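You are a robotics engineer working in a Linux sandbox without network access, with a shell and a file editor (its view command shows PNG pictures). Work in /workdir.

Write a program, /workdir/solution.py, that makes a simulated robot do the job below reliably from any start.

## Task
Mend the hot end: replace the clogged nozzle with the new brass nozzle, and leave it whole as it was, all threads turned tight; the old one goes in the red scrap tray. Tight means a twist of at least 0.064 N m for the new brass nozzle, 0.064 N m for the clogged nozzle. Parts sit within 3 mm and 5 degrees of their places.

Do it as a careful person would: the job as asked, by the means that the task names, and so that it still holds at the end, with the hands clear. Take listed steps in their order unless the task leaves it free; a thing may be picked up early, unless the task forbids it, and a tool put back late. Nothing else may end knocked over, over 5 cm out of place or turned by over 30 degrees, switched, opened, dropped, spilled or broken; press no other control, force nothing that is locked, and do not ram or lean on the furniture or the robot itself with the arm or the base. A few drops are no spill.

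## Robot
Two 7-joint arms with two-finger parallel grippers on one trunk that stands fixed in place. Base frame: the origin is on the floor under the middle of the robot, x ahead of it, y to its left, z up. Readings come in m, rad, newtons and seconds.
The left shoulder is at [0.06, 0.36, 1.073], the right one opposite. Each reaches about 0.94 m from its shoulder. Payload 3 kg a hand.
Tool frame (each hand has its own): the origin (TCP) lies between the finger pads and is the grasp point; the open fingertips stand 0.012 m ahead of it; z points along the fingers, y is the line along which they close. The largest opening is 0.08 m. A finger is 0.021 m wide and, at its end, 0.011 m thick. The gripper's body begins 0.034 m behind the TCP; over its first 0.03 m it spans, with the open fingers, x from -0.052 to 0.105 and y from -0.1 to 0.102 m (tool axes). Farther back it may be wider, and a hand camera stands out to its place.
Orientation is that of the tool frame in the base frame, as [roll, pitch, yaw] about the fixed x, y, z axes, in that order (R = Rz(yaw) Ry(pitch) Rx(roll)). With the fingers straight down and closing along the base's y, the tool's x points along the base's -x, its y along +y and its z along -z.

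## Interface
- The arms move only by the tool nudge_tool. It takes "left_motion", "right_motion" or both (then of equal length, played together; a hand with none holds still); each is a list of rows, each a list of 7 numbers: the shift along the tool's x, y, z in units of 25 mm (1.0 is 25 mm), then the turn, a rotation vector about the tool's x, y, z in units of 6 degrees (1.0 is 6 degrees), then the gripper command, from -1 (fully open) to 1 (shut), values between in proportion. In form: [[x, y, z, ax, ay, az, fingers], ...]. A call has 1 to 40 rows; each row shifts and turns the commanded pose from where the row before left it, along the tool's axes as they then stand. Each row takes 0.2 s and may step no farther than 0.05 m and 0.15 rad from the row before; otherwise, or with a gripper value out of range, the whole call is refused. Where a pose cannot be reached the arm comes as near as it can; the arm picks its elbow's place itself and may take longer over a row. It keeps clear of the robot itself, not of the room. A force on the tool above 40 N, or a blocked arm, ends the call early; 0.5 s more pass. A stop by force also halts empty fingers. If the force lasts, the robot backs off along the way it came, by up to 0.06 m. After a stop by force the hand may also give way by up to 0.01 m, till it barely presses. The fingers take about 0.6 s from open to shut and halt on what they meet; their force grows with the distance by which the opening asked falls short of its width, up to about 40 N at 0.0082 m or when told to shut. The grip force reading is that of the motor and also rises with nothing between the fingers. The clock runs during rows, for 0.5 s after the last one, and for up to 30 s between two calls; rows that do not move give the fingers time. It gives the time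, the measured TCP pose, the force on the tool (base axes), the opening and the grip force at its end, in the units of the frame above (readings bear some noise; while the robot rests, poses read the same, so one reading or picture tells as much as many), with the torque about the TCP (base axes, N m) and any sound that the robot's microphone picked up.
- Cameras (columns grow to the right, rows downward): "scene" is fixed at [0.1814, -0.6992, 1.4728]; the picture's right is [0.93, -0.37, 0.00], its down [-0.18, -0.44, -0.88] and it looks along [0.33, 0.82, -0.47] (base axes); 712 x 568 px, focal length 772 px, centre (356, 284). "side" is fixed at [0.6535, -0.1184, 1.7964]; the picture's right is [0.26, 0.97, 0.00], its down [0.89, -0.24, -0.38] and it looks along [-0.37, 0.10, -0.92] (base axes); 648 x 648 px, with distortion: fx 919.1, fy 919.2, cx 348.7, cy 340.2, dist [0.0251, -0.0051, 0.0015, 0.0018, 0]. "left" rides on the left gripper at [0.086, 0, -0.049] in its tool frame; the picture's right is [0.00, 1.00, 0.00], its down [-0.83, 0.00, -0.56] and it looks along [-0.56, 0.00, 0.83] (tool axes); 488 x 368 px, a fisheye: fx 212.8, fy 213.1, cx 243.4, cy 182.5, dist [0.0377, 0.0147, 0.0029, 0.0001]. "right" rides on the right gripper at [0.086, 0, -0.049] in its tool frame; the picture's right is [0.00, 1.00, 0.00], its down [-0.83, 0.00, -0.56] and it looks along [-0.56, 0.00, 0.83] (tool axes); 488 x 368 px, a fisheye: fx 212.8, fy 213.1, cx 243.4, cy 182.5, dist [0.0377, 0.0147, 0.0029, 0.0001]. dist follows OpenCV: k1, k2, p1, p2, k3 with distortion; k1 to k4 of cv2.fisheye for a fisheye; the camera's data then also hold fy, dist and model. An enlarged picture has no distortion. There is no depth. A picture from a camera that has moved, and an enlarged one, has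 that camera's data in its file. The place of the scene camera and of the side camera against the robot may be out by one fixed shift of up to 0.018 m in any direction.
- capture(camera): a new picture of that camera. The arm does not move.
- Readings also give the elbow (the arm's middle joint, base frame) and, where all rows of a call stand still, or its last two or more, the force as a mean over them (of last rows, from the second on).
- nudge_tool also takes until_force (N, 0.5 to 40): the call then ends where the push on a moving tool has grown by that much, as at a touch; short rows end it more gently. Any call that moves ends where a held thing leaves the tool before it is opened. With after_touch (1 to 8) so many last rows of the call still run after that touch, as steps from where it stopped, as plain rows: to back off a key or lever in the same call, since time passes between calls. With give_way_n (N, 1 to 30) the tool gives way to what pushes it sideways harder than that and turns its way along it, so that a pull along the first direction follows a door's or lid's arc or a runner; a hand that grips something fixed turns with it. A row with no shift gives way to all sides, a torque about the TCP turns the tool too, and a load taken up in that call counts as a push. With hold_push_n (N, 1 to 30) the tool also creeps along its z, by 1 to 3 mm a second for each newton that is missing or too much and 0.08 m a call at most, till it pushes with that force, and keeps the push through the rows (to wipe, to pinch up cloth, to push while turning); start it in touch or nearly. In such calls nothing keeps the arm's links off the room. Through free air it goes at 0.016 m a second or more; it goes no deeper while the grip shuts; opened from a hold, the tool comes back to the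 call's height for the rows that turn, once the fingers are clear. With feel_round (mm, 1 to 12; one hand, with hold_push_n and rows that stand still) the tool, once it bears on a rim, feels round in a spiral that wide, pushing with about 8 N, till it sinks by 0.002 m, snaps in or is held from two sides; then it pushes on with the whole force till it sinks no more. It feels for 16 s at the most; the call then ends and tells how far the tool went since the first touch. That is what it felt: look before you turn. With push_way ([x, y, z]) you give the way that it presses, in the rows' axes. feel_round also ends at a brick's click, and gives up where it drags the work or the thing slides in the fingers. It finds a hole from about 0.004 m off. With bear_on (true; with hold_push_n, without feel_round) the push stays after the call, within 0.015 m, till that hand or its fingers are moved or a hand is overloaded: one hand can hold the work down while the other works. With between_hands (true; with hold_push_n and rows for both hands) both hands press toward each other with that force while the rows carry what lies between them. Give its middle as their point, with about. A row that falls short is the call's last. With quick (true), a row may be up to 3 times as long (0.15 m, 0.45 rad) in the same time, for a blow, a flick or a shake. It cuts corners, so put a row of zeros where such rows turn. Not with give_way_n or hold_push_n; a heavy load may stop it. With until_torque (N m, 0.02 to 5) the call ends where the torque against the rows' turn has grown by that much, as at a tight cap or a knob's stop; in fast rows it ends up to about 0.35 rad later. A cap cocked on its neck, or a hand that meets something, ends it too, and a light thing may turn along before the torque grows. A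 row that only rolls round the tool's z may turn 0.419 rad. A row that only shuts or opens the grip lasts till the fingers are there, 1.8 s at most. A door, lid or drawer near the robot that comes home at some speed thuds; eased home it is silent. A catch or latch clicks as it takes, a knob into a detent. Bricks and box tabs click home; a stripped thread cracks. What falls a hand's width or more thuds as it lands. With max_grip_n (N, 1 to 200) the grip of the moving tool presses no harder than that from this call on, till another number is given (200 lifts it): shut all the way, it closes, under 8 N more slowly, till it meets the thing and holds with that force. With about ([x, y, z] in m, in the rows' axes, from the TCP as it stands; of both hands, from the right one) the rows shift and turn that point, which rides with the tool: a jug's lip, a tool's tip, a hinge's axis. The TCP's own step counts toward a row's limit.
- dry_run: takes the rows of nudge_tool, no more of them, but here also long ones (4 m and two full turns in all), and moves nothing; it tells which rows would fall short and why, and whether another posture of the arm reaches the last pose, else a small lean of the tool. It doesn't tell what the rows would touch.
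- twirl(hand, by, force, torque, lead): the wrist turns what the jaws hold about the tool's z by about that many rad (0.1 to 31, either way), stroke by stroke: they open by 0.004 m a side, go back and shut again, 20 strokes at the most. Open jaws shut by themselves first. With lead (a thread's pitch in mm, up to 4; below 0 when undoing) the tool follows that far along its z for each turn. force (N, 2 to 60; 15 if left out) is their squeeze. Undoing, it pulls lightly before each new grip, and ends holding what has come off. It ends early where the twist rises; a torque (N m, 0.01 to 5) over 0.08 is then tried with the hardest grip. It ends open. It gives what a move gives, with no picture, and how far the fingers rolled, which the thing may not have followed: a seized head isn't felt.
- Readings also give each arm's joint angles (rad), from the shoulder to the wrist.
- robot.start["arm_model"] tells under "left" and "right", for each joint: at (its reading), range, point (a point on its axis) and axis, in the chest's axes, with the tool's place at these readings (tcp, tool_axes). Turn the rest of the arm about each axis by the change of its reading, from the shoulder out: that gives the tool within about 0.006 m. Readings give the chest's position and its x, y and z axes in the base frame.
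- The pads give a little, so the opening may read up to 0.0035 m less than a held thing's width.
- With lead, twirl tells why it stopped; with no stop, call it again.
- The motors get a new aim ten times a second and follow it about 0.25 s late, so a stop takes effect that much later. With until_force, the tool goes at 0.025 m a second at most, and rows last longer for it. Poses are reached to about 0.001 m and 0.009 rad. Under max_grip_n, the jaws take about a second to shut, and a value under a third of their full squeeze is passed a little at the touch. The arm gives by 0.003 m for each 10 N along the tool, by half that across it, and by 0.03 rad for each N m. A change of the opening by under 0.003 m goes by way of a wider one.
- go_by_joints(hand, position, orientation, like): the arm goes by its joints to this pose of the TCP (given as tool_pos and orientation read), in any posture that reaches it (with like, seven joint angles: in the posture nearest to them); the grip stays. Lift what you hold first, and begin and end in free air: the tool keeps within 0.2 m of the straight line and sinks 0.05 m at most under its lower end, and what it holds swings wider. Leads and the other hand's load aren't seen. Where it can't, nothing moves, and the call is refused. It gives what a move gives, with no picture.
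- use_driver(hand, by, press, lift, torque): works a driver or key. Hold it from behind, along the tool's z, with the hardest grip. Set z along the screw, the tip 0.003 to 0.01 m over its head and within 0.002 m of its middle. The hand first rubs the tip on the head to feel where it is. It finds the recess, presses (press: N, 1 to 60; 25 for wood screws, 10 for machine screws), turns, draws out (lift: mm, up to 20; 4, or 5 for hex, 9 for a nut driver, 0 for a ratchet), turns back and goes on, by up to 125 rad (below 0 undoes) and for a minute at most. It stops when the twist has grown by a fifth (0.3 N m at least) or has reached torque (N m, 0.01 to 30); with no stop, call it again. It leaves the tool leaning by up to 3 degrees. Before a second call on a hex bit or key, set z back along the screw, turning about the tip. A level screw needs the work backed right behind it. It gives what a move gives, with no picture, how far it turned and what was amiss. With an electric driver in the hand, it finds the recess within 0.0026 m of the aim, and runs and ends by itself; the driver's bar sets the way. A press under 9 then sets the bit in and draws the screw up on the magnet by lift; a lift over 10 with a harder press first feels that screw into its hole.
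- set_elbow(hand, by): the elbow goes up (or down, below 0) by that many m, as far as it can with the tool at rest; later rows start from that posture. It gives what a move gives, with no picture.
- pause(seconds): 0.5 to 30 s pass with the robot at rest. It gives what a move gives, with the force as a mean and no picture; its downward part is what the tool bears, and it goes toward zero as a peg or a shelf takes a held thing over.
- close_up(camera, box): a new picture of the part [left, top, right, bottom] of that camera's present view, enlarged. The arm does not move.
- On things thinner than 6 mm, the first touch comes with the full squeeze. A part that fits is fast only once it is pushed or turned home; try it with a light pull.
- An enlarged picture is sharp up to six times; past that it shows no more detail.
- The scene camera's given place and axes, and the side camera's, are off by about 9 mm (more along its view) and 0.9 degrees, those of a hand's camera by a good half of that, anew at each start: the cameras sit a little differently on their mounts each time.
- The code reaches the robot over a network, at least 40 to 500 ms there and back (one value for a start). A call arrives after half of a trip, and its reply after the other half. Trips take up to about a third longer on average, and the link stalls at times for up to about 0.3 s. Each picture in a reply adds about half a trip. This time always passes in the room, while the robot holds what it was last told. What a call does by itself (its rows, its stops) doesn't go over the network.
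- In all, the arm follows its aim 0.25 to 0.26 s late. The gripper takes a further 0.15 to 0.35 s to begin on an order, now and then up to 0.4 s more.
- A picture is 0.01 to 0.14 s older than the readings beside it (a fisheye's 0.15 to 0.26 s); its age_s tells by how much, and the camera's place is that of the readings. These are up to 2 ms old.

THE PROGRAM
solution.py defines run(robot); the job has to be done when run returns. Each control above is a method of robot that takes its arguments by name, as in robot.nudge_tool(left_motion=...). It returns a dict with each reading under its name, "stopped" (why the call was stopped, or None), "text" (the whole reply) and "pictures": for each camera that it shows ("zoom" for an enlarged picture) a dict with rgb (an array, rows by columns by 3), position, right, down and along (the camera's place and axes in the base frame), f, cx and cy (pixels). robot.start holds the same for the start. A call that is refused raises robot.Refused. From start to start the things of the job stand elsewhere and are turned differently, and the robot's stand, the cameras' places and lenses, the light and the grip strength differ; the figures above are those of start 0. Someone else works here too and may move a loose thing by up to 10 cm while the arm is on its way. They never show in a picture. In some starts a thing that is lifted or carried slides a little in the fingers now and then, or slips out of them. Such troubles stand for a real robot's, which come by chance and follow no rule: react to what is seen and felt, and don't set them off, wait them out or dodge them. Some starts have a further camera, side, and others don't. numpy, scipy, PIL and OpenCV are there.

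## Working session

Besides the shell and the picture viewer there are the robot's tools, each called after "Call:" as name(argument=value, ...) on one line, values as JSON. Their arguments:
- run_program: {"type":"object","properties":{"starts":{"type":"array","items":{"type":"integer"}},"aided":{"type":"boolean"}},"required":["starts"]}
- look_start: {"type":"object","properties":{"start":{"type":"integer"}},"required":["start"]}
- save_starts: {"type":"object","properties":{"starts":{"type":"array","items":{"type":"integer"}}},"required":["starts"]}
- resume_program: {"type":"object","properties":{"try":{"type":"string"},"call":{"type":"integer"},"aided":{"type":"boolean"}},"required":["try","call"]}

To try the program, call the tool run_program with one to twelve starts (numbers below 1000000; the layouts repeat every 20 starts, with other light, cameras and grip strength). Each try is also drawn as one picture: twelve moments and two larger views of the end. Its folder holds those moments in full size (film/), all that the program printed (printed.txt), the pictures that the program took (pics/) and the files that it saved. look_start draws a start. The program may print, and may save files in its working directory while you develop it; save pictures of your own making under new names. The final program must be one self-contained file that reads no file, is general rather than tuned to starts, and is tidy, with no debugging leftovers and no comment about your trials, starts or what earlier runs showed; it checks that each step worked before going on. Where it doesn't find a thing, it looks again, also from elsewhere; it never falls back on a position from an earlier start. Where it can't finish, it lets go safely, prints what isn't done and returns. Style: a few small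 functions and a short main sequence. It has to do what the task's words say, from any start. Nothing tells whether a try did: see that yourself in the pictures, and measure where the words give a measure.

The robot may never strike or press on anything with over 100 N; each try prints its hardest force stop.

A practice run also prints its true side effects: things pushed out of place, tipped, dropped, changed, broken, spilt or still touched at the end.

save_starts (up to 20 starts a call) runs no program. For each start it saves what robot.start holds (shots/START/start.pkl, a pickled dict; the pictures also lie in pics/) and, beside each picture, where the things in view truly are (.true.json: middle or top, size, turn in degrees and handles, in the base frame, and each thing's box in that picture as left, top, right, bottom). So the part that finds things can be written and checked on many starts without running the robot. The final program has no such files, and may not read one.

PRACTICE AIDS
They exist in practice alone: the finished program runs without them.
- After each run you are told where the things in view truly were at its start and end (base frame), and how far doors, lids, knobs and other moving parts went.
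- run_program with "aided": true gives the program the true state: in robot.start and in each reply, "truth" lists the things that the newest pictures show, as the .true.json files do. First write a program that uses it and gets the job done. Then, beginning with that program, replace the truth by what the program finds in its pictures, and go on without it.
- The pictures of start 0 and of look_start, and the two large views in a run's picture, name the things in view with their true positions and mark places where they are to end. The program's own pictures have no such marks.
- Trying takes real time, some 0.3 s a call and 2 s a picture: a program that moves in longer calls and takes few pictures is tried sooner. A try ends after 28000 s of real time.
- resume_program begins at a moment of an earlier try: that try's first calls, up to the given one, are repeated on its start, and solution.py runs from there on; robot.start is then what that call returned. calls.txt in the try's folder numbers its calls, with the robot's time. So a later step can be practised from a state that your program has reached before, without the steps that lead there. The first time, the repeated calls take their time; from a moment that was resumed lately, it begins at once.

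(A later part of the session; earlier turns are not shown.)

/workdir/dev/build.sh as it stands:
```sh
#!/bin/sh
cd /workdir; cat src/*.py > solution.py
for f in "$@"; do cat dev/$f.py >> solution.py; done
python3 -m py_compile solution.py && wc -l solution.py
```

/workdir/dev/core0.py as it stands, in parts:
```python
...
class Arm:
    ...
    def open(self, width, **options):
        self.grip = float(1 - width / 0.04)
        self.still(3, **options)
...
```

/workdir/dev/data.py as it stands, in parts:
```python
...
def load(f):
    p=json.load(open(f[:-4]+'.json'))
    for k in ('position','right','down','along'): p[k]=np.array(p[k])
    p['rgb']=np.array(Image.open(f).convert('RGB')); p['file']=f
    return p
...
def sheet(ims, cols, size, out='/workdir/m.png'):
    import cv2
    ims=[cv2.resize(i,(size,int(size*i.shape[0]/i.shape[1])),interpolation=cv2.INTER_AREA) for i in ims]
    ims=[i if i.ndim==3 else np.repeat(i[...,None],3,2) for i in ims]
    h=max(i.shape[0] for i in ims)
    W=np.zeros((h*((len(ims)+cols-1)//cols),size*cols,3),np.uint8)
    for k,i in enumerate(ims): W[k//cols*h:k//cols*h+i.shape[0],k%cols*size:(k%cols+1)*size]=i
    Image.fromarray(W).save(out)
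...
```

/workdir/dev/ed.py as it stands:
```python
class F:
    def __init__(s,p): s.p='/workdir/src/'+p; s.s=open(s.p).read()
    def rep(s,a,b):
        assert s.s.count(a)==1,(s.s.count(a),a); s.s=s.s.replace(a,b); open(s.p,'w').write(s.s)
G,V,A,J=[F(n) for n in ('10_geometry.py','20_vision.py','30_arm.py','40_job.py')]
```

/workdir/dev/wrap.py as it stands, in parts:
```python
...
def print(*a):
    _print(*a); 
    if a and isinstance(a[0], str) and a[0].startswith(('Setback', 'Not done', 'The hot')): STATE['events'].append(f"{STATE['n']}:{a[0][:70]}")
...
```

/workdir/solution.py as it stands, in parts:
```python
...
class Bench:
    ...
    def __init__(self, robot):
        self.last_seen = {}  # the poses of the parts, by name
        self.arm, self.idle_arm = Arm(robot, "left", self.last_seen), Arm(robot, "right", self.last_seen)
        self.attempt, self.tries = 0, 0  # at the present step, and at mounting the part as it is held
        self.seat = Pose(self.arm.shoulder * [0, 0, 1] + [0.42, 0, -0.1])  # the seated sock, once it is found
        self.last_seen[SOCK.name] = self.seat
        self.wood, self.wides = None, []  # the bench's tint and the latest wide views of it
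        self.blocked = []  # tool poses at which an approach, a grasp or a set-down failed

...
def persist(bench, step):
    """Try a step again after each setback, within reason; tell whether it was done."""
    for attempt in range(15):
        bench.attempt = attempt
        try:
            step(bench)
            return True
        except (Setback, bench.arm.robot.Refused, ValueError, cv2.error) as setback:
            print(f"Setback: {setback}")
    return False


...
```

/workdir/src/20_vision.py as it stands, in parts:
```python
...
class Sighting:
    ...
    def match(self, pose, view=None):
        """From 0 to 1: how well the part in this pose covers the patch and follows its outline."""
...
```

```bash
cd /workdir && cat > dev/t16.py <<'EOF'
import glob,re,numpy as np
for f in sorted(glob.glob('/workdir/runs/0[2-5]*/printed.txt')):
    run=f.split('/')[-2]
    if int(run[:3])<24: continue
    L=open(f,errors='ignore').read().split('\n')
    for k,l in enumerate(L):
        kind='feel' if 'feel_round' in l else 'NOPOSTURE' if 'finds no posture' in l else 'go_by' if ' go_by ' in l else None
        if not kind: continue
        src=L[k-1] if kind=='NOPOSTURE' else l
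        m=re.match(r'\s*(\d+)\s+[\d.]+ \S+ \[\s*([-\d.]+)\s+([-\d.]+)\s+([-\d.]+)\s*\] yaw (-?\d+) lean (-?\d+)',src)
        if not m or abs(int(m[6]))<45: continue
        calls=open(f.replace('printed','calls')).read().split('\n')
        hand=[h for j in range(k,-1,-1) for h in re.findall(r'(left|right) (?:hand|tool)',L[j])][0]
        side=1 if hand=='left' else -1
        p=np.array([float(m[2]),float(m[3])]); d=p-[0.06,0.36*side]
        sw=(int(m[5])-np.degrees(np.arctan2(d[1],d[0]))+180)%360-180
        print(run,m[1],kind,hand,f'dist {np.linalg.norm(d):.2f} lean {m[6]} yaw-bearing (mirrored to left) {sw*side:.0f} swing {((sw*side+37+180)%360-180):.0f}')
EOF
python3 dev/t16.py
```

```text
024_start17 121 feel right dist 0.46 lean 79 yaw-bearing (mirrored to left) -126 swing -89
026_start18 119 feel left dist 0.44 lean 80 yaw-bearing (mirrored to left) -137 swing -100
026_start29 133 feel right dist 0.46 lean 91 yaw-bearing (mirrored to left) -47 swing -10
026_start29 140 feel right dist 0.46 lean 91 yaw-bearing (mirrored to left) -45 swing -8
026_start31 141 feel right dist 0.47 lean 92 yaw-bearing (mirrored to left) -36 swing 1
026_start32 170 feel right dist 0.39 lean 79 yaw-bearing (mirrored to left) -124 swing -87
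026_start33 146 feel left dist 0.53 lean 81 yaw-bearing (mirrored to left) 58 swing 95
026_start34 128 feel right dist 0.47 lean 91 yaw-bearing (mirrored to left) -36 swing 1
027_start35 163 feel left dist 0.45 lean 91 yaw-bearing (mirrored to left) -46 swing -9
027_start38 162 feel right dist 0.54 lean 89 yaw-bearing (mirrored to left) -37 swing -0
027_start43 161 feel left dist 0.49 lean 91 yaw-bearing (mirrored to left) 38 swing 75
032_start43 152 feel left dist 0.49 lean 81 yaw-bearing (mirrored to left) 38 swing 75
032_start45 169 go_by right dist 0.61 lean 89 yaw-bearing (mirrored to left) -53 swing -16
032_start45 176 feel right dist 0.60 lean 89 yaw-bearing (mirrored to left) -53 swing -16
032_start45 270 feel right dist 0.60 lean 80 yaw-bearing (mirrored to left) -128 swing -91
032_start52 164 feel left dist 0.45 lean 80 yaw-bearing (mirrored to left) -119 swing -82
032_start53 157 feel right dist 0.39 lean 90 yaw-bearing (mirrored to left) 44 swing 81
032_start56 149 feel left dist 0.59 lean 88 yaw-bearing (mirrored to left) 46 swing 83
040_start60 136 feel right dist 0.56 lean 90 yaw-bearing (mirrored to left) 41 swing 78
040_start61 178 feel left dist 0.40 lean 90 yaw-bearing (mirrored to left) 137 swing 174
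040_start61 185 feel left dist 0.41 lean 88 yaw-bearing (mirrored to left) 138 swing 175
041_start70 178 feel right dist 0.50 lean 90 yaw-bearing (mirrored to left) 57 swing 94
041_start72 195 feel right dist 0.39 lean 70 yaw-bearing (mirrored to left) 55 swing 92
041_start72 202 feel right dist 0.39 lean 71 yaw-bearing (mirrored to left) 55 swing 92
041_start72 209 feel right dist 0.39 lean 71 yaw-bearing (mirrored to left) 56 swing 93
041_start72 216 feel right dist 0.39 lean 71 yaw-bearing (mirrored to left) 54 swing 91
041_start72 223 feel right dist 0.39 lean 70 yaw-bearing (mirrored to left) 55 swing 92
041_start72 230 feel right dist 0.39 lean 71 yaw-bearing (mirrored to left) 55 swing 92
041_start72 238 feel right dist 0.39 lean 69 yaw-bearing (mirrored to left) 54 swing 91
041_start72 245 feel right dist 0.39 lean 70 yaw-bearing (mirrored to left) 54 swing 91
041_start73 177 feel left dist 0.53 lean 91 yaw-bearing (mirrored to left) -31 swing 6
041_start76 201 feel right dist 0.53 lean 79 yaw-bearing (mirrored to left) -143 swing -106
041_start78 171 feel left dist 0.44 lean 80 yaw-bearing (mirrored to left) 132 swing 169
042_start81 294 feel left dist 0.41 lean 79 yaw-bearing (mirrored to left) 47 swing 84
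042_start93 199 feel left dist 0.53 lean 79 yaw-bearing (mirrored to left) -31 swing 6
045_start127 74 feel right dist 0.50 lean 90 yaw-bearing (mirrored to left) 55 swing 92
045_start127 81 feel right dist 0.51 lean 90 yaw-bearing (mirrored to left) 57 swing 94
045_start127 117 feel right dist 0.50 lean 82 yaw-bearing (mirrored to left) -123 swing -86
045_start127 172 feel right dist 0.51 lean 77 yaw-bearing (mirrored to left) -34 swing 3
045_start127 179 feel right dist 0.50 lean 78 yaw-bearing (mirrored to left) -34 swing 3
045_start127 231 feel right dist 0.52 lean 79 yaw-bearing (mirrored to left) -33 swing 4
045_start127 238 feel right dist 0.51 lean 79 yaw-bearing (mirrored to left) -33 swing 4
045_start127 355 feel right dist 0.50 lean 90 yaw-bearing (mirrored to left) -33 swing 4
045_start127 412 feel right dist 0.50 lean 80 yaw-bearing (mirrored to left) -33 swing 4
045_start127 470 feel right dist 0.50 lean 90 yaw-bearing (mirrored to left) 57 swing 94
045_start127 530 feel right dist 0.50 lean 79 yaw-bearing (mirrored to left) 58 swing 95
045_start127 537 feel right dist 0.50 lean 79 yaw-bearing (mirrored to left) 57 swing 94
046_start127 97 go_by right dist 0.50 lean 72 yaw-bearing (mirrored to left) 147 swing -176
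046_start56 36 go_by left dist 0.58 lean 90 yaw-bearing (mirrored to left) -137 swing -100
046_start92 22 go_by left dist 0.46 lean 72 yaw-bearing (mirrored to left) 151 swing -172
046_start92 95 go_by right dist 0.39 lean 90 yaw-bearing (mirrored to left) 145 swing -178
047_start56 108 feel left dist 0.58 lean 85 yaw-bearing (mirrored to left) 133 swing 170
047_start92 111 feel left dist 0.46 lean 70 yaw-bearing (mirrored to left) 60 swing 97
048_start127 271 feel left dist 0.41 lean 90 yaw-bearing (mirrored to left) 47 swing 84
048_start127 386 feel left dist 0.41 lean 90 yaw-bearing (mirrored to left) 47 swing 84
048_start33 379 feel left dist 0.53 lean 82 yaw-bearing (mirrored to left) 58 swing 95
048_start70 519 go_by right dist 0.50 lean 79 yaw-bearing (mirrored to left) -122 swing -85
048_start70 527 feel right dist 0.50 lean 80 yaw-bearing (mirrored to left) -122 swing -85
048_start70 595 feel right dist 0.50 lean 89 yaw-bearing (mirrored to left) 57 swing 94
048_start81 176 feel left dist 0.41 lean 90 yaw-bearing (mirrored to left) 47 swing 84
048_start81 252 feel left dist 0.42 lean 80 yaw-bearing (mirrored to left) 47 swing 84
048_start92 202 feel right dist 0.40 lean 79 yaw-bearing (mirrored to left) 54 swing 91
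049_start33 200 feel left dist 0.53 lean 70 yaw-bearing (mirrored to left) -121 swing -84
049_start45 233 feel left dist 0.45 lean 80 yaw-bearing (mirrored to left) -57 swing -20
049_start45 242 feel left dist 0.45 lean 80 yaw-bearing (mirrored to left) -56 swing -19
049_start60 189 feel left dist 0.56 lean 81 yaw-bearing (mirrored to left) 40 swing 77
049_start60 289 feel left dist 0.55 lean 81 yaw-bearing (mirrored to left) -50 swing -13
049_start70 291 go_by right dist 0.50 lean 80 yaw-bearing (mirrored to left) -123 swing -86
049_start70 298 feel right dist 0.50 lean 80 yaw-bearing (mirrored to left) -123 swing -86
049_start73 253 feel left dist 0.52 lean 79 yaw-bearing (mirrored to left) -121 swing -84
049_start73 370 feel left dist 0.53 lean 90 yaw-bearing (mirrored to left) -31 swing 6
049_start81 141 feel left dist 0.41 lean 80 yaw-bearing (mirrored to left) 47 swing 84
049_start81 280 feel left dist 0.41 lean 90 yaw-bearing (mirrored to left) -132 swing -95
050_start33 146 feel left dist 0.54 lean 81 yaw-bearing (mirrored to left) -29 swing 8
050_start33 239 feel left dist 0.53 lean 80 yaw-bearing (mirrored to left) -30 swing 7
050_start80 189 go_by right dist 0.57 lean 80 yaw-bearing (mirrored to left) -48 swing -11
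050_start80 195 feel right dist 0.57 lean 80 yaw-bearing (mirrored to left) -47 swing -10
050_start80 289 feel right dist 0.57 lean 89 yaw-bearing (mirrored to left) 40 swing 77
050_start93 122 go_by left dist 0.53 lean 90 yaw-bearing (mirrored to left) -31 swing 6
050_start93 123 NOPOSTURE left dist 0.53 lean 90 yaw-bearing (mirrored to left) -31 swing 6
050_start93 140 go_by left dist 0.53 lean 90 yaw-bearing (mirrored to left) -31 swing 6
050_start93 141 NOPOSTURE left dist 0.53 lean 90 yaw-bearing (mirrored to left) -31 swing 6
050_start93 189 feel left dist 0.52 lean 79 yaw-bearing (mirrored to left) -121 swing -84
050_start93 289 feel left dist 0.53 lean 79 yaw-bearing (mirrored to left) 43 swing 80
```

```bash
cd /workdir/dev && cat > p15.py <<'EOF'
from ed import *
J.rep('''    for attempt in range(15):
''', '''    bench.blocked = []
    for attempt in range(15):
''')
J.rep("# tool poses at which an approach, a grasp or a set-down failed", "# tool poses at which an approach, a grasp or a set-down failed in the present step")
EOF
python3 p15.py && cd .. && dev/build.sh && awk 'length>120{print FILENAME": "FNR": "length}' solution.py; grep -n -i -E "truth|open\(|development|debug|start[0-9]|TR\[" solution.py; python3 -m pyflakes solution.py 2>&1 | head; cp solution.py cand_051.py
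```

```text
1038 solution.py
python3.13: No module named pyflakes
```

Call:
run_program(starts=[158,159,160,161,162,163,164,165,166,167,168,169])

```text
start 158: the program ran to its end; ended at 519 s after 151 calls; force stops 0; side effects: none; picture: runs/051_start158/film.png
truly, at the start (base frame, m): new brass nozzle middle [0.459, 0.128, 0.913], turned 4.0 degrees; silicone sock middle [0.385, 0.06, 0.972], turned -90.0 degrees; clogged nozzle middle [0.385, 0.06, 0.976], turned -90.0 degrees; scrap top [0.471, 0.011, 0.904], turned 47.0 degrees; sanding block middle [0.585, 0.265, 0.914], turned -18.0 degrees; sponge middle [0.61, 0.375, 0.916]; filament end middle [0.55, 0.435, 0.901], turned -90.0 degrees; nozzle holder middle [0.375, 0.195, 0.907], turned -90.0 degrees; printed box cover middle [0.59, 0.14, 0.907], turned -99.0 degrees; printed test pin middle [0.72, 0.235, 0.925], turned -90.0 degrees; printed fit gauge middle [0.75, 0.3, 0.914], turned -70.0 degrees; spare build plate middle [0.64, 0.54, 0.902], turned -83.0 degrees; red scrap tray middle [0.471, 0.011, 0.911], turned 47.0 degrees; peeled brim middle [0.685, 0.126, 0.9], turned 40.0 degrees; sample tray middle [0.81, -0.04, 0.914], turned -90.0 degrees; bed glue tin middle [0.77, 0.41, 0.91], turned -114.0 degrees
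truly, at the end (base frame, m): new brass nozzle middle [0.385, 0.06, 0.976], turned 49.0 degrees; silicone sock middle [0.385, 0.06, 0.972], turned -90.0 degrees; clogged nozzle middle [0.472, 0.01, 0.917], turned 152.0 degrees; scrap top [0.471, 0.01, 0.904], turned 47.0 degrees; filament end middle [0.55, 0.435, 0.901], turned -90.0 degrees; spare build plate middle [0.64, 0.54, 0.902], turned -83.0 degrees
The hot end is mended.

start 159: the program ran to its end; ended at 513 s after 165 calls; force stops 0; side effects: none; picture: runs/051_start159/film.png
truly, at the start (base frame, m): new brass nozzle middle [0.456, 0.026, 0.919], turned -85.0 degrees; silicone sock middle [0.435, 0.06, 0.972], turned -90.0 degrees; clogged nozzle middle [0.435, 0.06, 0.976], turned -90.0 degrees; scrap top [0.435, -0.09, 0.904], turned -90.0 degrees; sanding block middle [0.635, 0.265, 0.914], turned -18.0 degrees; nozzle holder middle [0.425, 0.195, 0.907], turned -90.0 degrees; sponge middle [0.66, 0.375, 0.916]; printed box cover middle [0.64, 0.14, 0.907], turned -99.0 degrees; filament end middle [0.6, 0.435, 0.901], turned -90.0 degrees; printed test pin middle [0.77, 0.235, 0.925], turned -90.0 degrees; red scrap tray middle [0.435, -0.09, 0.911], turned -90.0 degrees; peeled brim middle [0.735, 0.126, 0.9], turned 40.0 degrees; sample tray middle [0.86, -0.04, 0.914], turned -90.0 degrees; printed fit gauge middle [0.8, 0.3, 0.914], turned -70.0 degrees; sample gear middle [0.96, -0.09, 0.91], turned -90.0 degrees
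truly, at the end (base frame, m): new brass nozzle middle [0.435, 0.06, 0.976], turned -114.0 degrees; silicone sock middle [0.435, 0.06, 0.972], turned -90.0 degrees; clogged nozzle middle [0.435, -0.09, 0.917], turned 166.0 degrees; scrap top [0.435, -0.091, 0.904], turned -90.0 degrees
The hot end is mended.

start 160: the program ran to its end; ended at 479 s after 153 calls; force stops 0; side effects: none; picture: runs/051_start160/film.png
truly, at the start (base frame, m): new brass nozzle middle [0.41, -0.084, 0.913], turned -115.0 degrees; silicone sock middle [0.485, 0.01, 0.972], turned -90.0 degrees; clogged nozzle middle [0.485, 0.01, 0.976], turned -90.0 degrees; scrap top [0.485, -0.14, 0.904], turned -90.0 degrees; red scrap tray middle [0.485, -0.14, 0.911], turned -90.0 degrees; nozzle holder middle [0.475, 0.145, 0.907], turned -90.0 degrees; sanding block middle [0.685, 0.215, 0.914], turned -18.0 degrees; printed box cover middle [0.69, 0.09, 0.907], turned -99.0 degrees
truly, at the end (base frame, m): new brass nozzle middle [0.485, 0.01, 0.976], turned -133.0 degrees; silicone sock middle [0.485, 0.01, 0.972], turned -90.0 degrees; clogged nozzle middle [0.485, -0.141, 0.917], turned -87.0 degrees; scrap top [0.485, -0.14, 0.904], turned -90.0 degrees
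The hot end is mended.

start 161: the program ran to its end; ended at 631 s after 168 calls; force stops 0; side effects: none; picture: runs/051_start161/film.png
truly, at the start (base frame, m): new brass nozzle middle [0.274, 0.036, 0.913], turned -84.0 degrees; silicone sock middle [0.335, 0.06, 0.972], turned -90.0 degrees; clogged nozzle middle [0.335, 0.06, 0.976], turned -90.0 degrees; scrap top [0.335, -0.09, 0.904], turned -90.0 degrees; sponge middle [0.56, 0.375, 0.916]; sanding block middle [0.535, 0.265, 0.914], turned -18.0 degrees; filament end middle [0.5, 0.435, 0.901], turned -90.0 degrees; printed test pin middle [0.67, 0.235, 0.925], turned -90.0 degrees; printed fit gauge middle [0.7, 0.3, 0.914], turned -70.0 degrees; bed glue tin middle [0.72, 0.41, 0.91], turned -114.0 degrees; spare build plate middle [0.59, 0.54, 0.902], turned -83.0 degrees; felt dauber middle [0.735, 0.5, 0.935], turned -90.0 degrees; printed box cover middle [0.54, 0.14, 0.907], turned -99.0 degrees; glue tin lid middle [0.79, 0.35, 0.904], turned -90.0 degrees; peeled brim middle [0.635, 0.126, 0.9], turned 40.0 degrees; sample tray middle [0.76, -0.04, 0.914], turned -90.0 degrees
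truly, at the end (base frame, m): new brass nozzle middle [0.335, 0.06, 0.976], turned -98.0 degrees; silicone sock middle [0.335, 0.06, 0.972], turned -90.0 degrees; clogged nozzle middle [0.336, -0.091, 0.917], turned 76.0 degrees; scrap top [0.335, -0.09, 0.904], turned -90.0 degrees; spare build plate middle [0.59, 0.54, 0.902], turned -83.0 degrees; sponge middle [0.56, 0.375, 0.916]
The hot end is mended.

start 162: the program ran to its end; ended at 598 s after 176 calls; force stops 0; side effects: none; picture: runs/051_start162/film.png
truly, at the start (base frame, m): new brass nozzle middle [0.299, 0.18, 0.913], turned 121.0 degrees; silicone sock middle [0.385, 0.11, 0.972], turned -90.0 degrees; clogged nozzle middle [0.385, 0.11, 0.976], turned -90.0 degrees; scrap top [0.326, 0.031, 0.904], turned 160.0 degrees; filament end middle [0.55, 0.485, 0.901], turned -90.0 degrees; sponge middle [0.61, 0.425, 0.916]; sanding block middle [0.585, 0.315, 0.914], turned -18.0 degrees; sample tray middle [0.81, 0.01, 0.914], turned -90.0 degrees; printed box cover middle [0.59, 0.19, 0.907], turned -99.0 degrees; spare build plate middle [0.64, 0.59, 0.902], turned -83.0 degrees; peeled brim middle [0.685, 0.176, 0.9], turned 40.0 degrees; nozzle holder middle [0.375, 0.245, 0.907], turned -90.0 degrees; red scrap tray middle [0.326, 0.031, 0.911], turned 160.0 degrees; printed test pin middle [0.72, 0.285, 0.925], turned -90.0 degrees; printed fit gauge middle [0.75, 0.35, 0.914], turned -70.0 degrees; bed glue tin middle [0.77, 0.46, 0.91], turned -114.0 degrees
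truly, at the end (base frame, m): new brass nozzle middle [0.385, 0.11, 0.976], turned 139.0 degrees; silicone sock middle [0.385, 0.11, 0.972], turned -90.0 degrees; clogged nozzle middle [0.328, 0.028, 0.917], turned 135.0 degrees; scrap top [0.326, 0.031, 0.904], turned 160.0 degrees; sponge middle [0.61, 0.425, 0.916]
Setback: the silicone sock slipped out of the fingers
The hot end is mended.

start 163: the program ran to its end; ended at 465 s after 151 calls; force stops 0; side effects: none; picture: runs/051_start163/film.png
truly, at the start (base frame, m): new brass nozzle middle [0.379, 0.249, 0.913], turned 97.0 degrees; silicone sock middle [0.435, 0.06, 0.972], turned -90.0 degrees; clogged nozzle middle [0.435, 0.06, 0.976], turned -90.0 degrees; scrap top [0.435, -0.09, 0.904], turned -90.0 degrees; filament end middle [0.6, 0.435, 0.901], turned -90.0 degrees; red scrap tray middle [0.435, -0.09, 0.911], turned -90.0 degrees; sponge middle [0.66, 0.375, 0.916]; sanding block middle [0.635, 0.265, 0.914], turned -18.0 degrees; nozzle holder middle [0.425, 0.195, 0.907], turned -90.0 degrees; spare build plate middle [0.69, 0.54, 0.902], turned -83.0 degrees; printed box cover middle [0.64, 0.14, 0.907], turned -99.0 degrees; sample tray middle [0.86, -0.04, 0.914], turned -90.0 degrees; printed test pin middle [0.77, 0.235, 0.925], turned -90.0 degrees; printed fit gauge middle [0.8, 0.3, 0.914], turned -70.0 degrees; peeled brim middle [0.735, 0.126, 0.9], turned 40.0 degrees; bed glue tin middle [0.82, 0.41, 0.91], turned -114.0 degrees
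truly, at the end (base frame, m): new brass nozzle middle [0.435, 0.06, 0.976], turned 131.0 degrees; silicone sock middle [0.435, 0.06, 0.972], turned -90.0 degrees; clogged nozzle middle [0.437, -0.09, 0.917], turned 112.0 degrees; scrap top [0.435, -0.09, 0.904], turned -90.0 degrees
The hot end is mended.

start 164: the program ran to its end; ended at 476 s after 150 calls; force stops 0; side effects: none; picture: runs/051_start164/film.png
truly, at the start (base frame, m): new brass nozzle middle [0.422, 0.088, 0.913], turned 173.0 degrees; silicone sock middle [0.485, -0.04, 0.972], turned -90.0 degrees; clogged nozzle middle [0.485, -0.04, 0.976], turned -90.0 degrees; scrap top [0.485, -0.19, 0.904], turned -90.0 degrees; red scrap tray middle [0.485, -0.19, 0.911], turned -90.0 degrees; nozzle holder middle [0.475, 0.095, 0.907], turned -90.0 degrees; sanding block middle [0.685, 0.165, 0.914], turned -18.0 degrees; sponge middle [0.71, 0.275, 0.916]; printed box cover middle [0.69, 0.04, 0.907], turned -99.0 degrees; filament end middle [0.649, 0.335, 0.901], turned -90.0 degrees; printed test pin middle [0.82, 0.135, 0.925], turned -90.0 degrees; peeled brim middle [0.785, 0.026, 0.9], turned 40.0 degrees; printed fit gauge middle [0.85, 0.2, 0.914], turned -70.0 degrees
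truly, at the end (base frame, m): new brass nozzle middle [0.485, -0.04, 0.976], turned 158.0 degrees; silicone sock middle [0.485, -0.04, 0.972], turned -90.0 degrees; clogged nozzle middle [0.485, -0.19, 0.917], turned -69.0 degrees; scrap top [0.485, -0.19, 0.904], turned -90.0 degrees
The hot end is mended.

start 165: the program ran to its end; ended at 513 s after 147 calls; force stops 0; side effects: none; picture: runs/051_start165/film.png
truly, at the start (base frame, m): new brass nozzle middle [0.522, 0.294, 0.913], turned -108.0 degrees; silicone sock middle [0.435, 0.11, 0.972], turned -90.0 degrees; clogged nozzle middle [0.435, 0.11, 0.976], turned -90.0 degrees; scrap top [0.435, -0.04, 0.904], turned -90.0 degrees; sanding block middle [0.635, 0.315, 0.914], turned -18.0 degrees; sponge middle [0.66, 0.425, 0.916]; filament end middle [0.599, 0.485, 0.901], turned -90.0 degrees; red scrap tray middle [0.435, -0.04, 0.911], turned -90.0 degrees; printed test pin middle [0.77, 0.285, 0.925], turned -90.0 degrees; printed box cover middle [0.64, 0.19, 0.907], turned -99.0 degrees; nozzle holder middle [0.425, 0.245, 0.907], turned -90.0 degrees; printed fit gauge middle [0.8, 0.35, 0.914], turned -70.0 degrees; peeled brim middle [0.735, 0.176, 0.9], turned 40.0 degrees; spare build plate middle [0.69, 0.59, 0.902], turned -83.0 degrees; bed glue tin middle [0.82, 0.46, 0.91], turned -114.0 degrees; felt dauber middle [0.835, 0.55, 0.935], turned -90.0 degrees
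truly, at the end (base frame, m): new brass nozzle middle [0.435, 0.11, 0.976], turned -119.0 degrees; silicone sock middle [0.435, 0.11, 0.972], turned -90.0 degrees; clogged nozzle middle [0.438, -0.042, 0.917], turned -36.0 degrees; scrap top [0.435, -0.04, 0.904], turned -90.0 degrees; filament end middle [0.599, 0.485, 0.901], turned -90.0 degrees
The hot end is mended.

start 166: the program ran to its end; ended at 578 s after 160 calls; force stops 0; side effects: none; picture: runs/051_start166/film.png
truly, at the start (base frame, m): new brass nozzle middle [0.378, 0.103, 0.913], turned -99.0 degrees; silicone sock middle [0.435, -0.04, 0.972], turned -90.0 degrees; clogged nozzle middle [0.435, -0.04, 0.976], turned -90.0 degrees; scrap top [0.435, -0.19, 0.904], turned -90.0 degrees; sanding block middle [0.635, 0.165, 0.914], turned -18.0 degrees; sponge middle [0.66, 0.275, 0.916]; red scrap tray middle [0.435, -0.19, 0.911], turned -90.0 degrees; printed test pin middle [0.77, 0.135, 0.925], turned -90.0 degrees; printed fit gauge middle [0.8, 0.2, 0.914], turned -70.0 degrees; filament end middle [0.599, 0.335, 0.901], turned -90.0 degrees; printed box cover middle [0.64, 0.04, 0.907], turned -99.0 degrees; bed glue tin middle [0.82, 0.31, 0.91], turned -114.0 degrees; peeled brim middle [0.735, 0.026, 0.9], turned 40.0 degrees; spare build plate middle [0.69, 0.44, 0.902], turned -83.0 degrees; nozzle holder middle [0.425, 0.095, 0.907], turned -90.0 degrees; felt dauber middle [0.835, 0.4, 0.935], turned -90.0 degrees
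truly, at the end (base frame, m): new brass nozzle middle [0.435, -0.04, 0.976], turned -99.0 degrees; silicone sock middle [0.435, -0.04, 0.972], turned -89.0 degrees; clogged nozzle middle [0.438, -0.19, 0.917], turned -44.0 degrees; scrap top [0.435, -0.19, 0.904], turned -90.0 degrees
The hot end is mended.

start 167: the program ran to its end; ended at 540 s after 182 calls; force stops 0; side effects: none; picture: runs/051_start167/film.png
truly, at the start (base frame, m): new brass nozzle middle [0.252, 0.036, 0.913], turned -136.0 degrees; silicone sock middle [0.335, 0.06, 0.972], turned -90.0 degrees; clogged nozzle middle [0.335, 0.06, 0.976], turned -90.0 degrees; scrap top [0.335, -0.09, 0.904], turned -90.0 degrees; sanding block middle [0.535, 0.265, 0.914], turned -18.0 degrees; printed box cover middle [0.54, 0.14, 0.907], turned -99.0 degrees; printed test pin middle [0.67, 0.235, 0.925], turned -90.0 degrees; sponge middle [0.56, 0.375, 0.916]; red scrap tray middle [0.335, -0.09, 0.911], turned -90.0 degrees; peeled brim middle [0.635, 0.126, 0.9], turned 40.0 degrees; nozzle holder middle [0.325, 0.195, 0.907], turned -90.0 degrees; printed fit gauge middle [0.7, 0.3, 0.914], turned -70.0 degrees; sample tray middle [0.76, -0.04, 0.914], turned -90.0 degrees
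truly, at the end (base frame, m): new brass nozzle middle [0.335, 0.06, 0.976], turned -59.0 degrees; silicone sock middle [0.335, 0.06, 0.972], turned -90.0 degrees; clogged nozzle middle [0.334, -0.09, 0.917], turned -155.0 degrees; scrap top [0.335, -0.091, 0.904], turned -91.0 degrees; spare build plate middle [0.59, 0.54, 0.902], turned -83.0 degrees; sponge middle [0.56, 0.375, 0.916]
Setback: the silicone sock has moved
The hot end is mended.

start 168: the program ran to its end; ended at 582 s after 196 calls; force stops 0; side effects: none; picture: runs/051_start168/film.png
truly, at the start (base frame, m): new brass nozzle middle [0.389, -0.178, 0.913], turned -59.0 degrees; silicone sock middle [0.385, -0.04, 0.972], turned -90.0 degrees; clogged nozzle middle [0.385, -0.04, 0.976], turned -90.0 degrees; scrap top [0.468, -0.054, 0.904], turned -178.0 degrees; printed test pin middle [0.72, 0.135, 0.925], turned -90.0 degrees; sanding block middle [0.585, 0.165, 0.914], turned -18.0 degrees; printed box cover middle [0.59, 0.04, 0.907], turned -99.0 degrees; sponge middle [0.61, 0.275, 0.916]; printed fit gauge middle [0.75, 0.2, 0.914], turned -70.0 degrees; peeled brim middle [0.685, 0.026, 0.9], turned 40.0 degrees; soaking tub middle [0.86, 0.08, 0.938], turned -90.0 degrees; bed glue tin middle [0.77, 0.31, 0.91], turned -114.0 degrees; filament end middle [0.549, 0.335, 0.901], turned -90.0 degrees; glue tin lid middle [0.84, 0.25, 0.904], turned -90.0 degrees; red scrap tray middle [0.468, -0.054, 0.911], turned -178.0 degrees; nozzle holder middle [0.375, 0.095, 0.907], turned -90.0 degrees
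truly, at the end (base frame, m): new brass nozzle middle [0.385, -0.04, 0.976], turned -9.0 degrees; silicone sock middle [0.385, -0.04, 0.972], turned 90.0 degrees; clogged nozzle middle [0.459, -0.045, 0.911], turned -126.0 degrees; scrap top [0.469, -0.055, 0.904], turned -178.0 degrees
Setback: the silicone sock slipped out of the fingers
Setback: the silicone sock finds no rest there
Setback: the silicone sock has to be taken anew
The hot end is mended.

start 169: the program ran to its end; ended at 562 s after 218 calls; force stops 0; side effects: none; picture: runs/051_start169/film.png
truly, at the start (base frame, m): new brass nozzle middle [0.288, 0.027, 0.913], turned 73.0 degrees; silicone sock middle [0.385, -0.04, 0.972], turned -90.0 degrees; clogged nozzle middle [0.385, -0.04, 0.976], turned -90.0 degrees; scrap top [0.48, -0.052, 0.904], turned -69.0 degrees; sanding block middle [0.585, 0.165, 0.914], turned -18.0 degrees; sponge middle [0.61, 0.275, 0.916]; printed box cover middle [0.59, 0.04, 0.907], turned -99.0 degrees; nozzle holder middle [0.375, 0.095, 0.907], turned -90.0 degrees; printed test pin middle [0.72, 0.135, 0.925], turned -90.0 degrees; red scrap tray middle [0.48, -0.052, 0.911], turned -69.0 degrees; printed fit gauge middle [0.75, 0.2, 0.914], turned -70.0 degrees; peeled brim middle [0.685, 0.026, 0.9], turned 40.0 degrees; bed glue tin middle [0.77, 0.31, 0.91], turned -114.0 degrees; spare build plate middle [0.64, 0.44, 0.902], turned -83.0 degrees
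truly, at the end (base frame, m): new brass nozzle middle [0.385, -0.04, 0.976], turned 106.0 degrees; silicone sock middle [0.385, -0.04, 0.972], turned -89.0 degrees; clogged nozzle middle [0.482, -0.05, 0.917], turned 9.0 degrees; scrap top [0.48, -0.052, 0.904], turned -69.0 degrees
Setback: the silicone sock has moved
Setback: something is in the way of the silicone sock
Setback: the silicone sock slipped out of the fingers
The hot end is mended.
```

View /workdir/runs/051_start168/film.png

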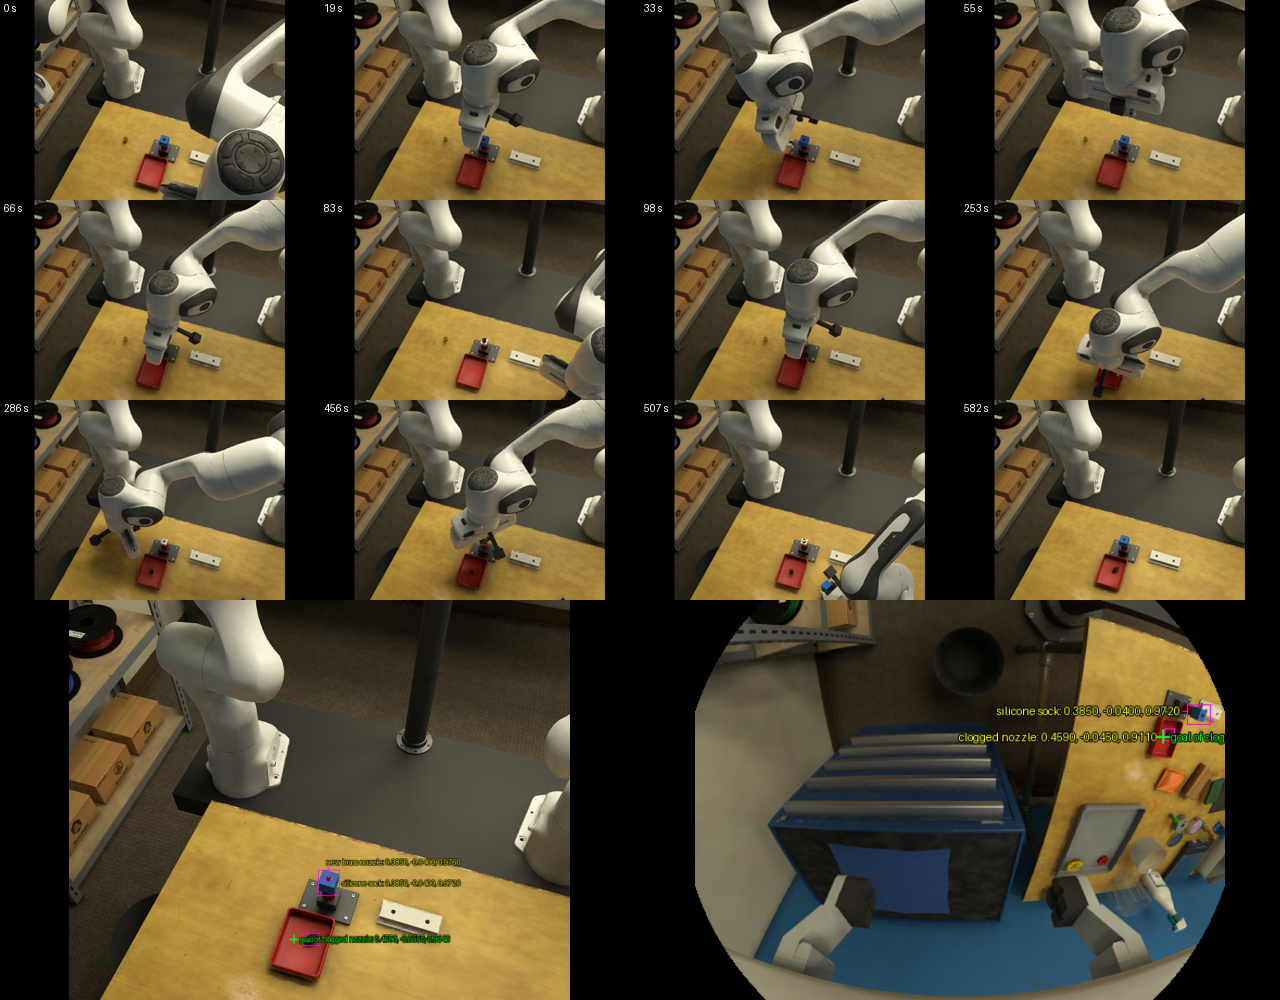

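```bash
cd /workdir && cat runs/051_start168/printed.txt; head -3 runs/051_start168/calls.txt | cut -c1-250; sed -n '105,196p' runs/051_start168/calls.txt | cut -c1-110 | grep -v -E "close_up|dry_run" | head -70; ls runs/051_start168/pics | grep png | tail -32 | tr '\n' ' '
```

```text
Setback: the silicone sock slipped out of the fingers
Setback: the silicone sock finds no rest there
Setback: the silicone sock has to be taken anew
The hot end is mended.
1 1.9 s nudge_tool
2 4.1 s nudge_tool
3 6.8 s nudge_tool
105 296.7 s nudge_tool
106 298.0 s nudge_tool
107 299.3 s nudge_tool
108 304.9 s nudge_tool
109 306.4 s nudge_tool
110 308.0 s nudge_tool
111 309.5 s nudge_tool
112 313.1 s nudge_tool
114 314.7 s nudge_tool
115 316.0 s nudge_tool
116 317.2 s nudge_tool
117 382.3 s twirl
118 384.0 s nudge_tool
119 385.5 s nudge_tool
120 390.9 s nudge_tool
122 392.5 s nudge_tool
123 393.8 s nudge_tool
124 395.1 s nudge_tool
125 396.3 s nudge_tool
126 456.1 s twirl
127 457.6 s nudge_tool
128 459.1 s nudge_tool
129 461.6 s nudge_tool
131 465.4 s nudge_tool
132 465.6 s capture
134 469.1 s nudge_tool
136 469.6 s capture
137 473.0 s nudge_tool
139 473.4 s capture
141 476.2 s nudge_tool
142 481.1 s nudge_tool
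144 482.8 s nudge_tool
146 485.0 s nudge_tool
148 487.2 s nudge_tool
150 489.9 s nudge_tool
151 493.4 s nudge_tool
153 495.2 s nudge_tool
154 496.9 s nudge_tool
156 499.6 s nudge_tool
157 502.9 s nudge_tool
159 504.8 s nudge_tool
160 506.7 s nudge_tool
161 508.2 s nudge_tool
162 510.4 s nudge_tool
163 514.6 s nudge_tool
164 514.7 s capture
166 520.6 s nudge_tool
168 521.0 s capture
169 524.4 s nudge_tool
171 524.9 s capture
173 528.3 s nudge_tool
174 537.0 s nudge_tool
175 538.4 s nudge_tool
177 540.7 s nudge_tool
178 542.0 s nudge_tool
180 544.4 s nudge_tool
182 548.2 s nudge_tool
183 553.5 s nudge_tool
185 555.4 s nudge_tool
187 557.2 s nudge_tool
188 558.5 s nudge_tool
189 561.7 s nudge_tool
190 563.4 s nudge_tool
191 566.1 s nudge_tool
192 572.0 s nudge_tool
193 573.6 s nudge_tool
195 576.8 s nudge_tool
196 581.5 s nudge_tool
099_left.png 100_zoom.png 102_left.png 103_zoom.png 106_zoom.png 107_left.png 109_zoom.png 110_left.png 115_zoom.png 118_zoom.png 123_zoom.png 134_zoom.png 143_zoom.png 153_zoom.png 155_left.png 156_zoom.png 158_zoom.png 159_left.png 161_zoom.png 162_left.png 169_zoom.png 171_zoom.png 189_left.png 190_zoom.png 192_zoom.png 193_left.png 195_zoom.png 196_left.png 202_zoom.png 205_zoom.png 212_zoom.png 221_zoom.png 
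```

```bash
cd /workdir/dev && cat > t17.py <<'EOF'
import sys, cv2
from data import *
run=sys.argv[1]; ims=[]
for n in sys.argv[2].split(','):
    f=glob.glob(f'/workdir/runs/{run}/pics/{int(n):03d}_*.png')[0]; p=load(f); im=cv2.resize(p['rgb'],(400,int(400*p['rgb'].shape[0]/p['rgb'].shape[1])))
    cv2.putText(im,n,(5,25),0,0.8,(255,255,255),2); ims.append(im); print(n,p['position'].round(3),p['along'].round(2))
sheet(ims,4,360)
EOF
python3 t17.py 051_start168 155,169,171,189,193,196,212,221
```

```text
155 [0.399 0.234 1.199] [ 0.56 -0.   -0.83]
169 [0.4   0.282 0.969] [ 0.7  -0.41 -0.59]
171 [0.399 0.283 0.939] [ 0.7  -0.42 -0.58]
189 [0.4   0.065 1.201] [ 0.56 -0.   -0.83]
193 [0.554 0.129 1.062] [-0.41 -0.38 -0.83]
196 [0.56  0.019 1.062] [-0.45  0.33 -0.83]
212 [ 0.436 -0.038  1.099] [-0.83 -0.   -0.56]
221 [0.383 0.048 1.065] [ 0.02 -0.56 -0.83]
```

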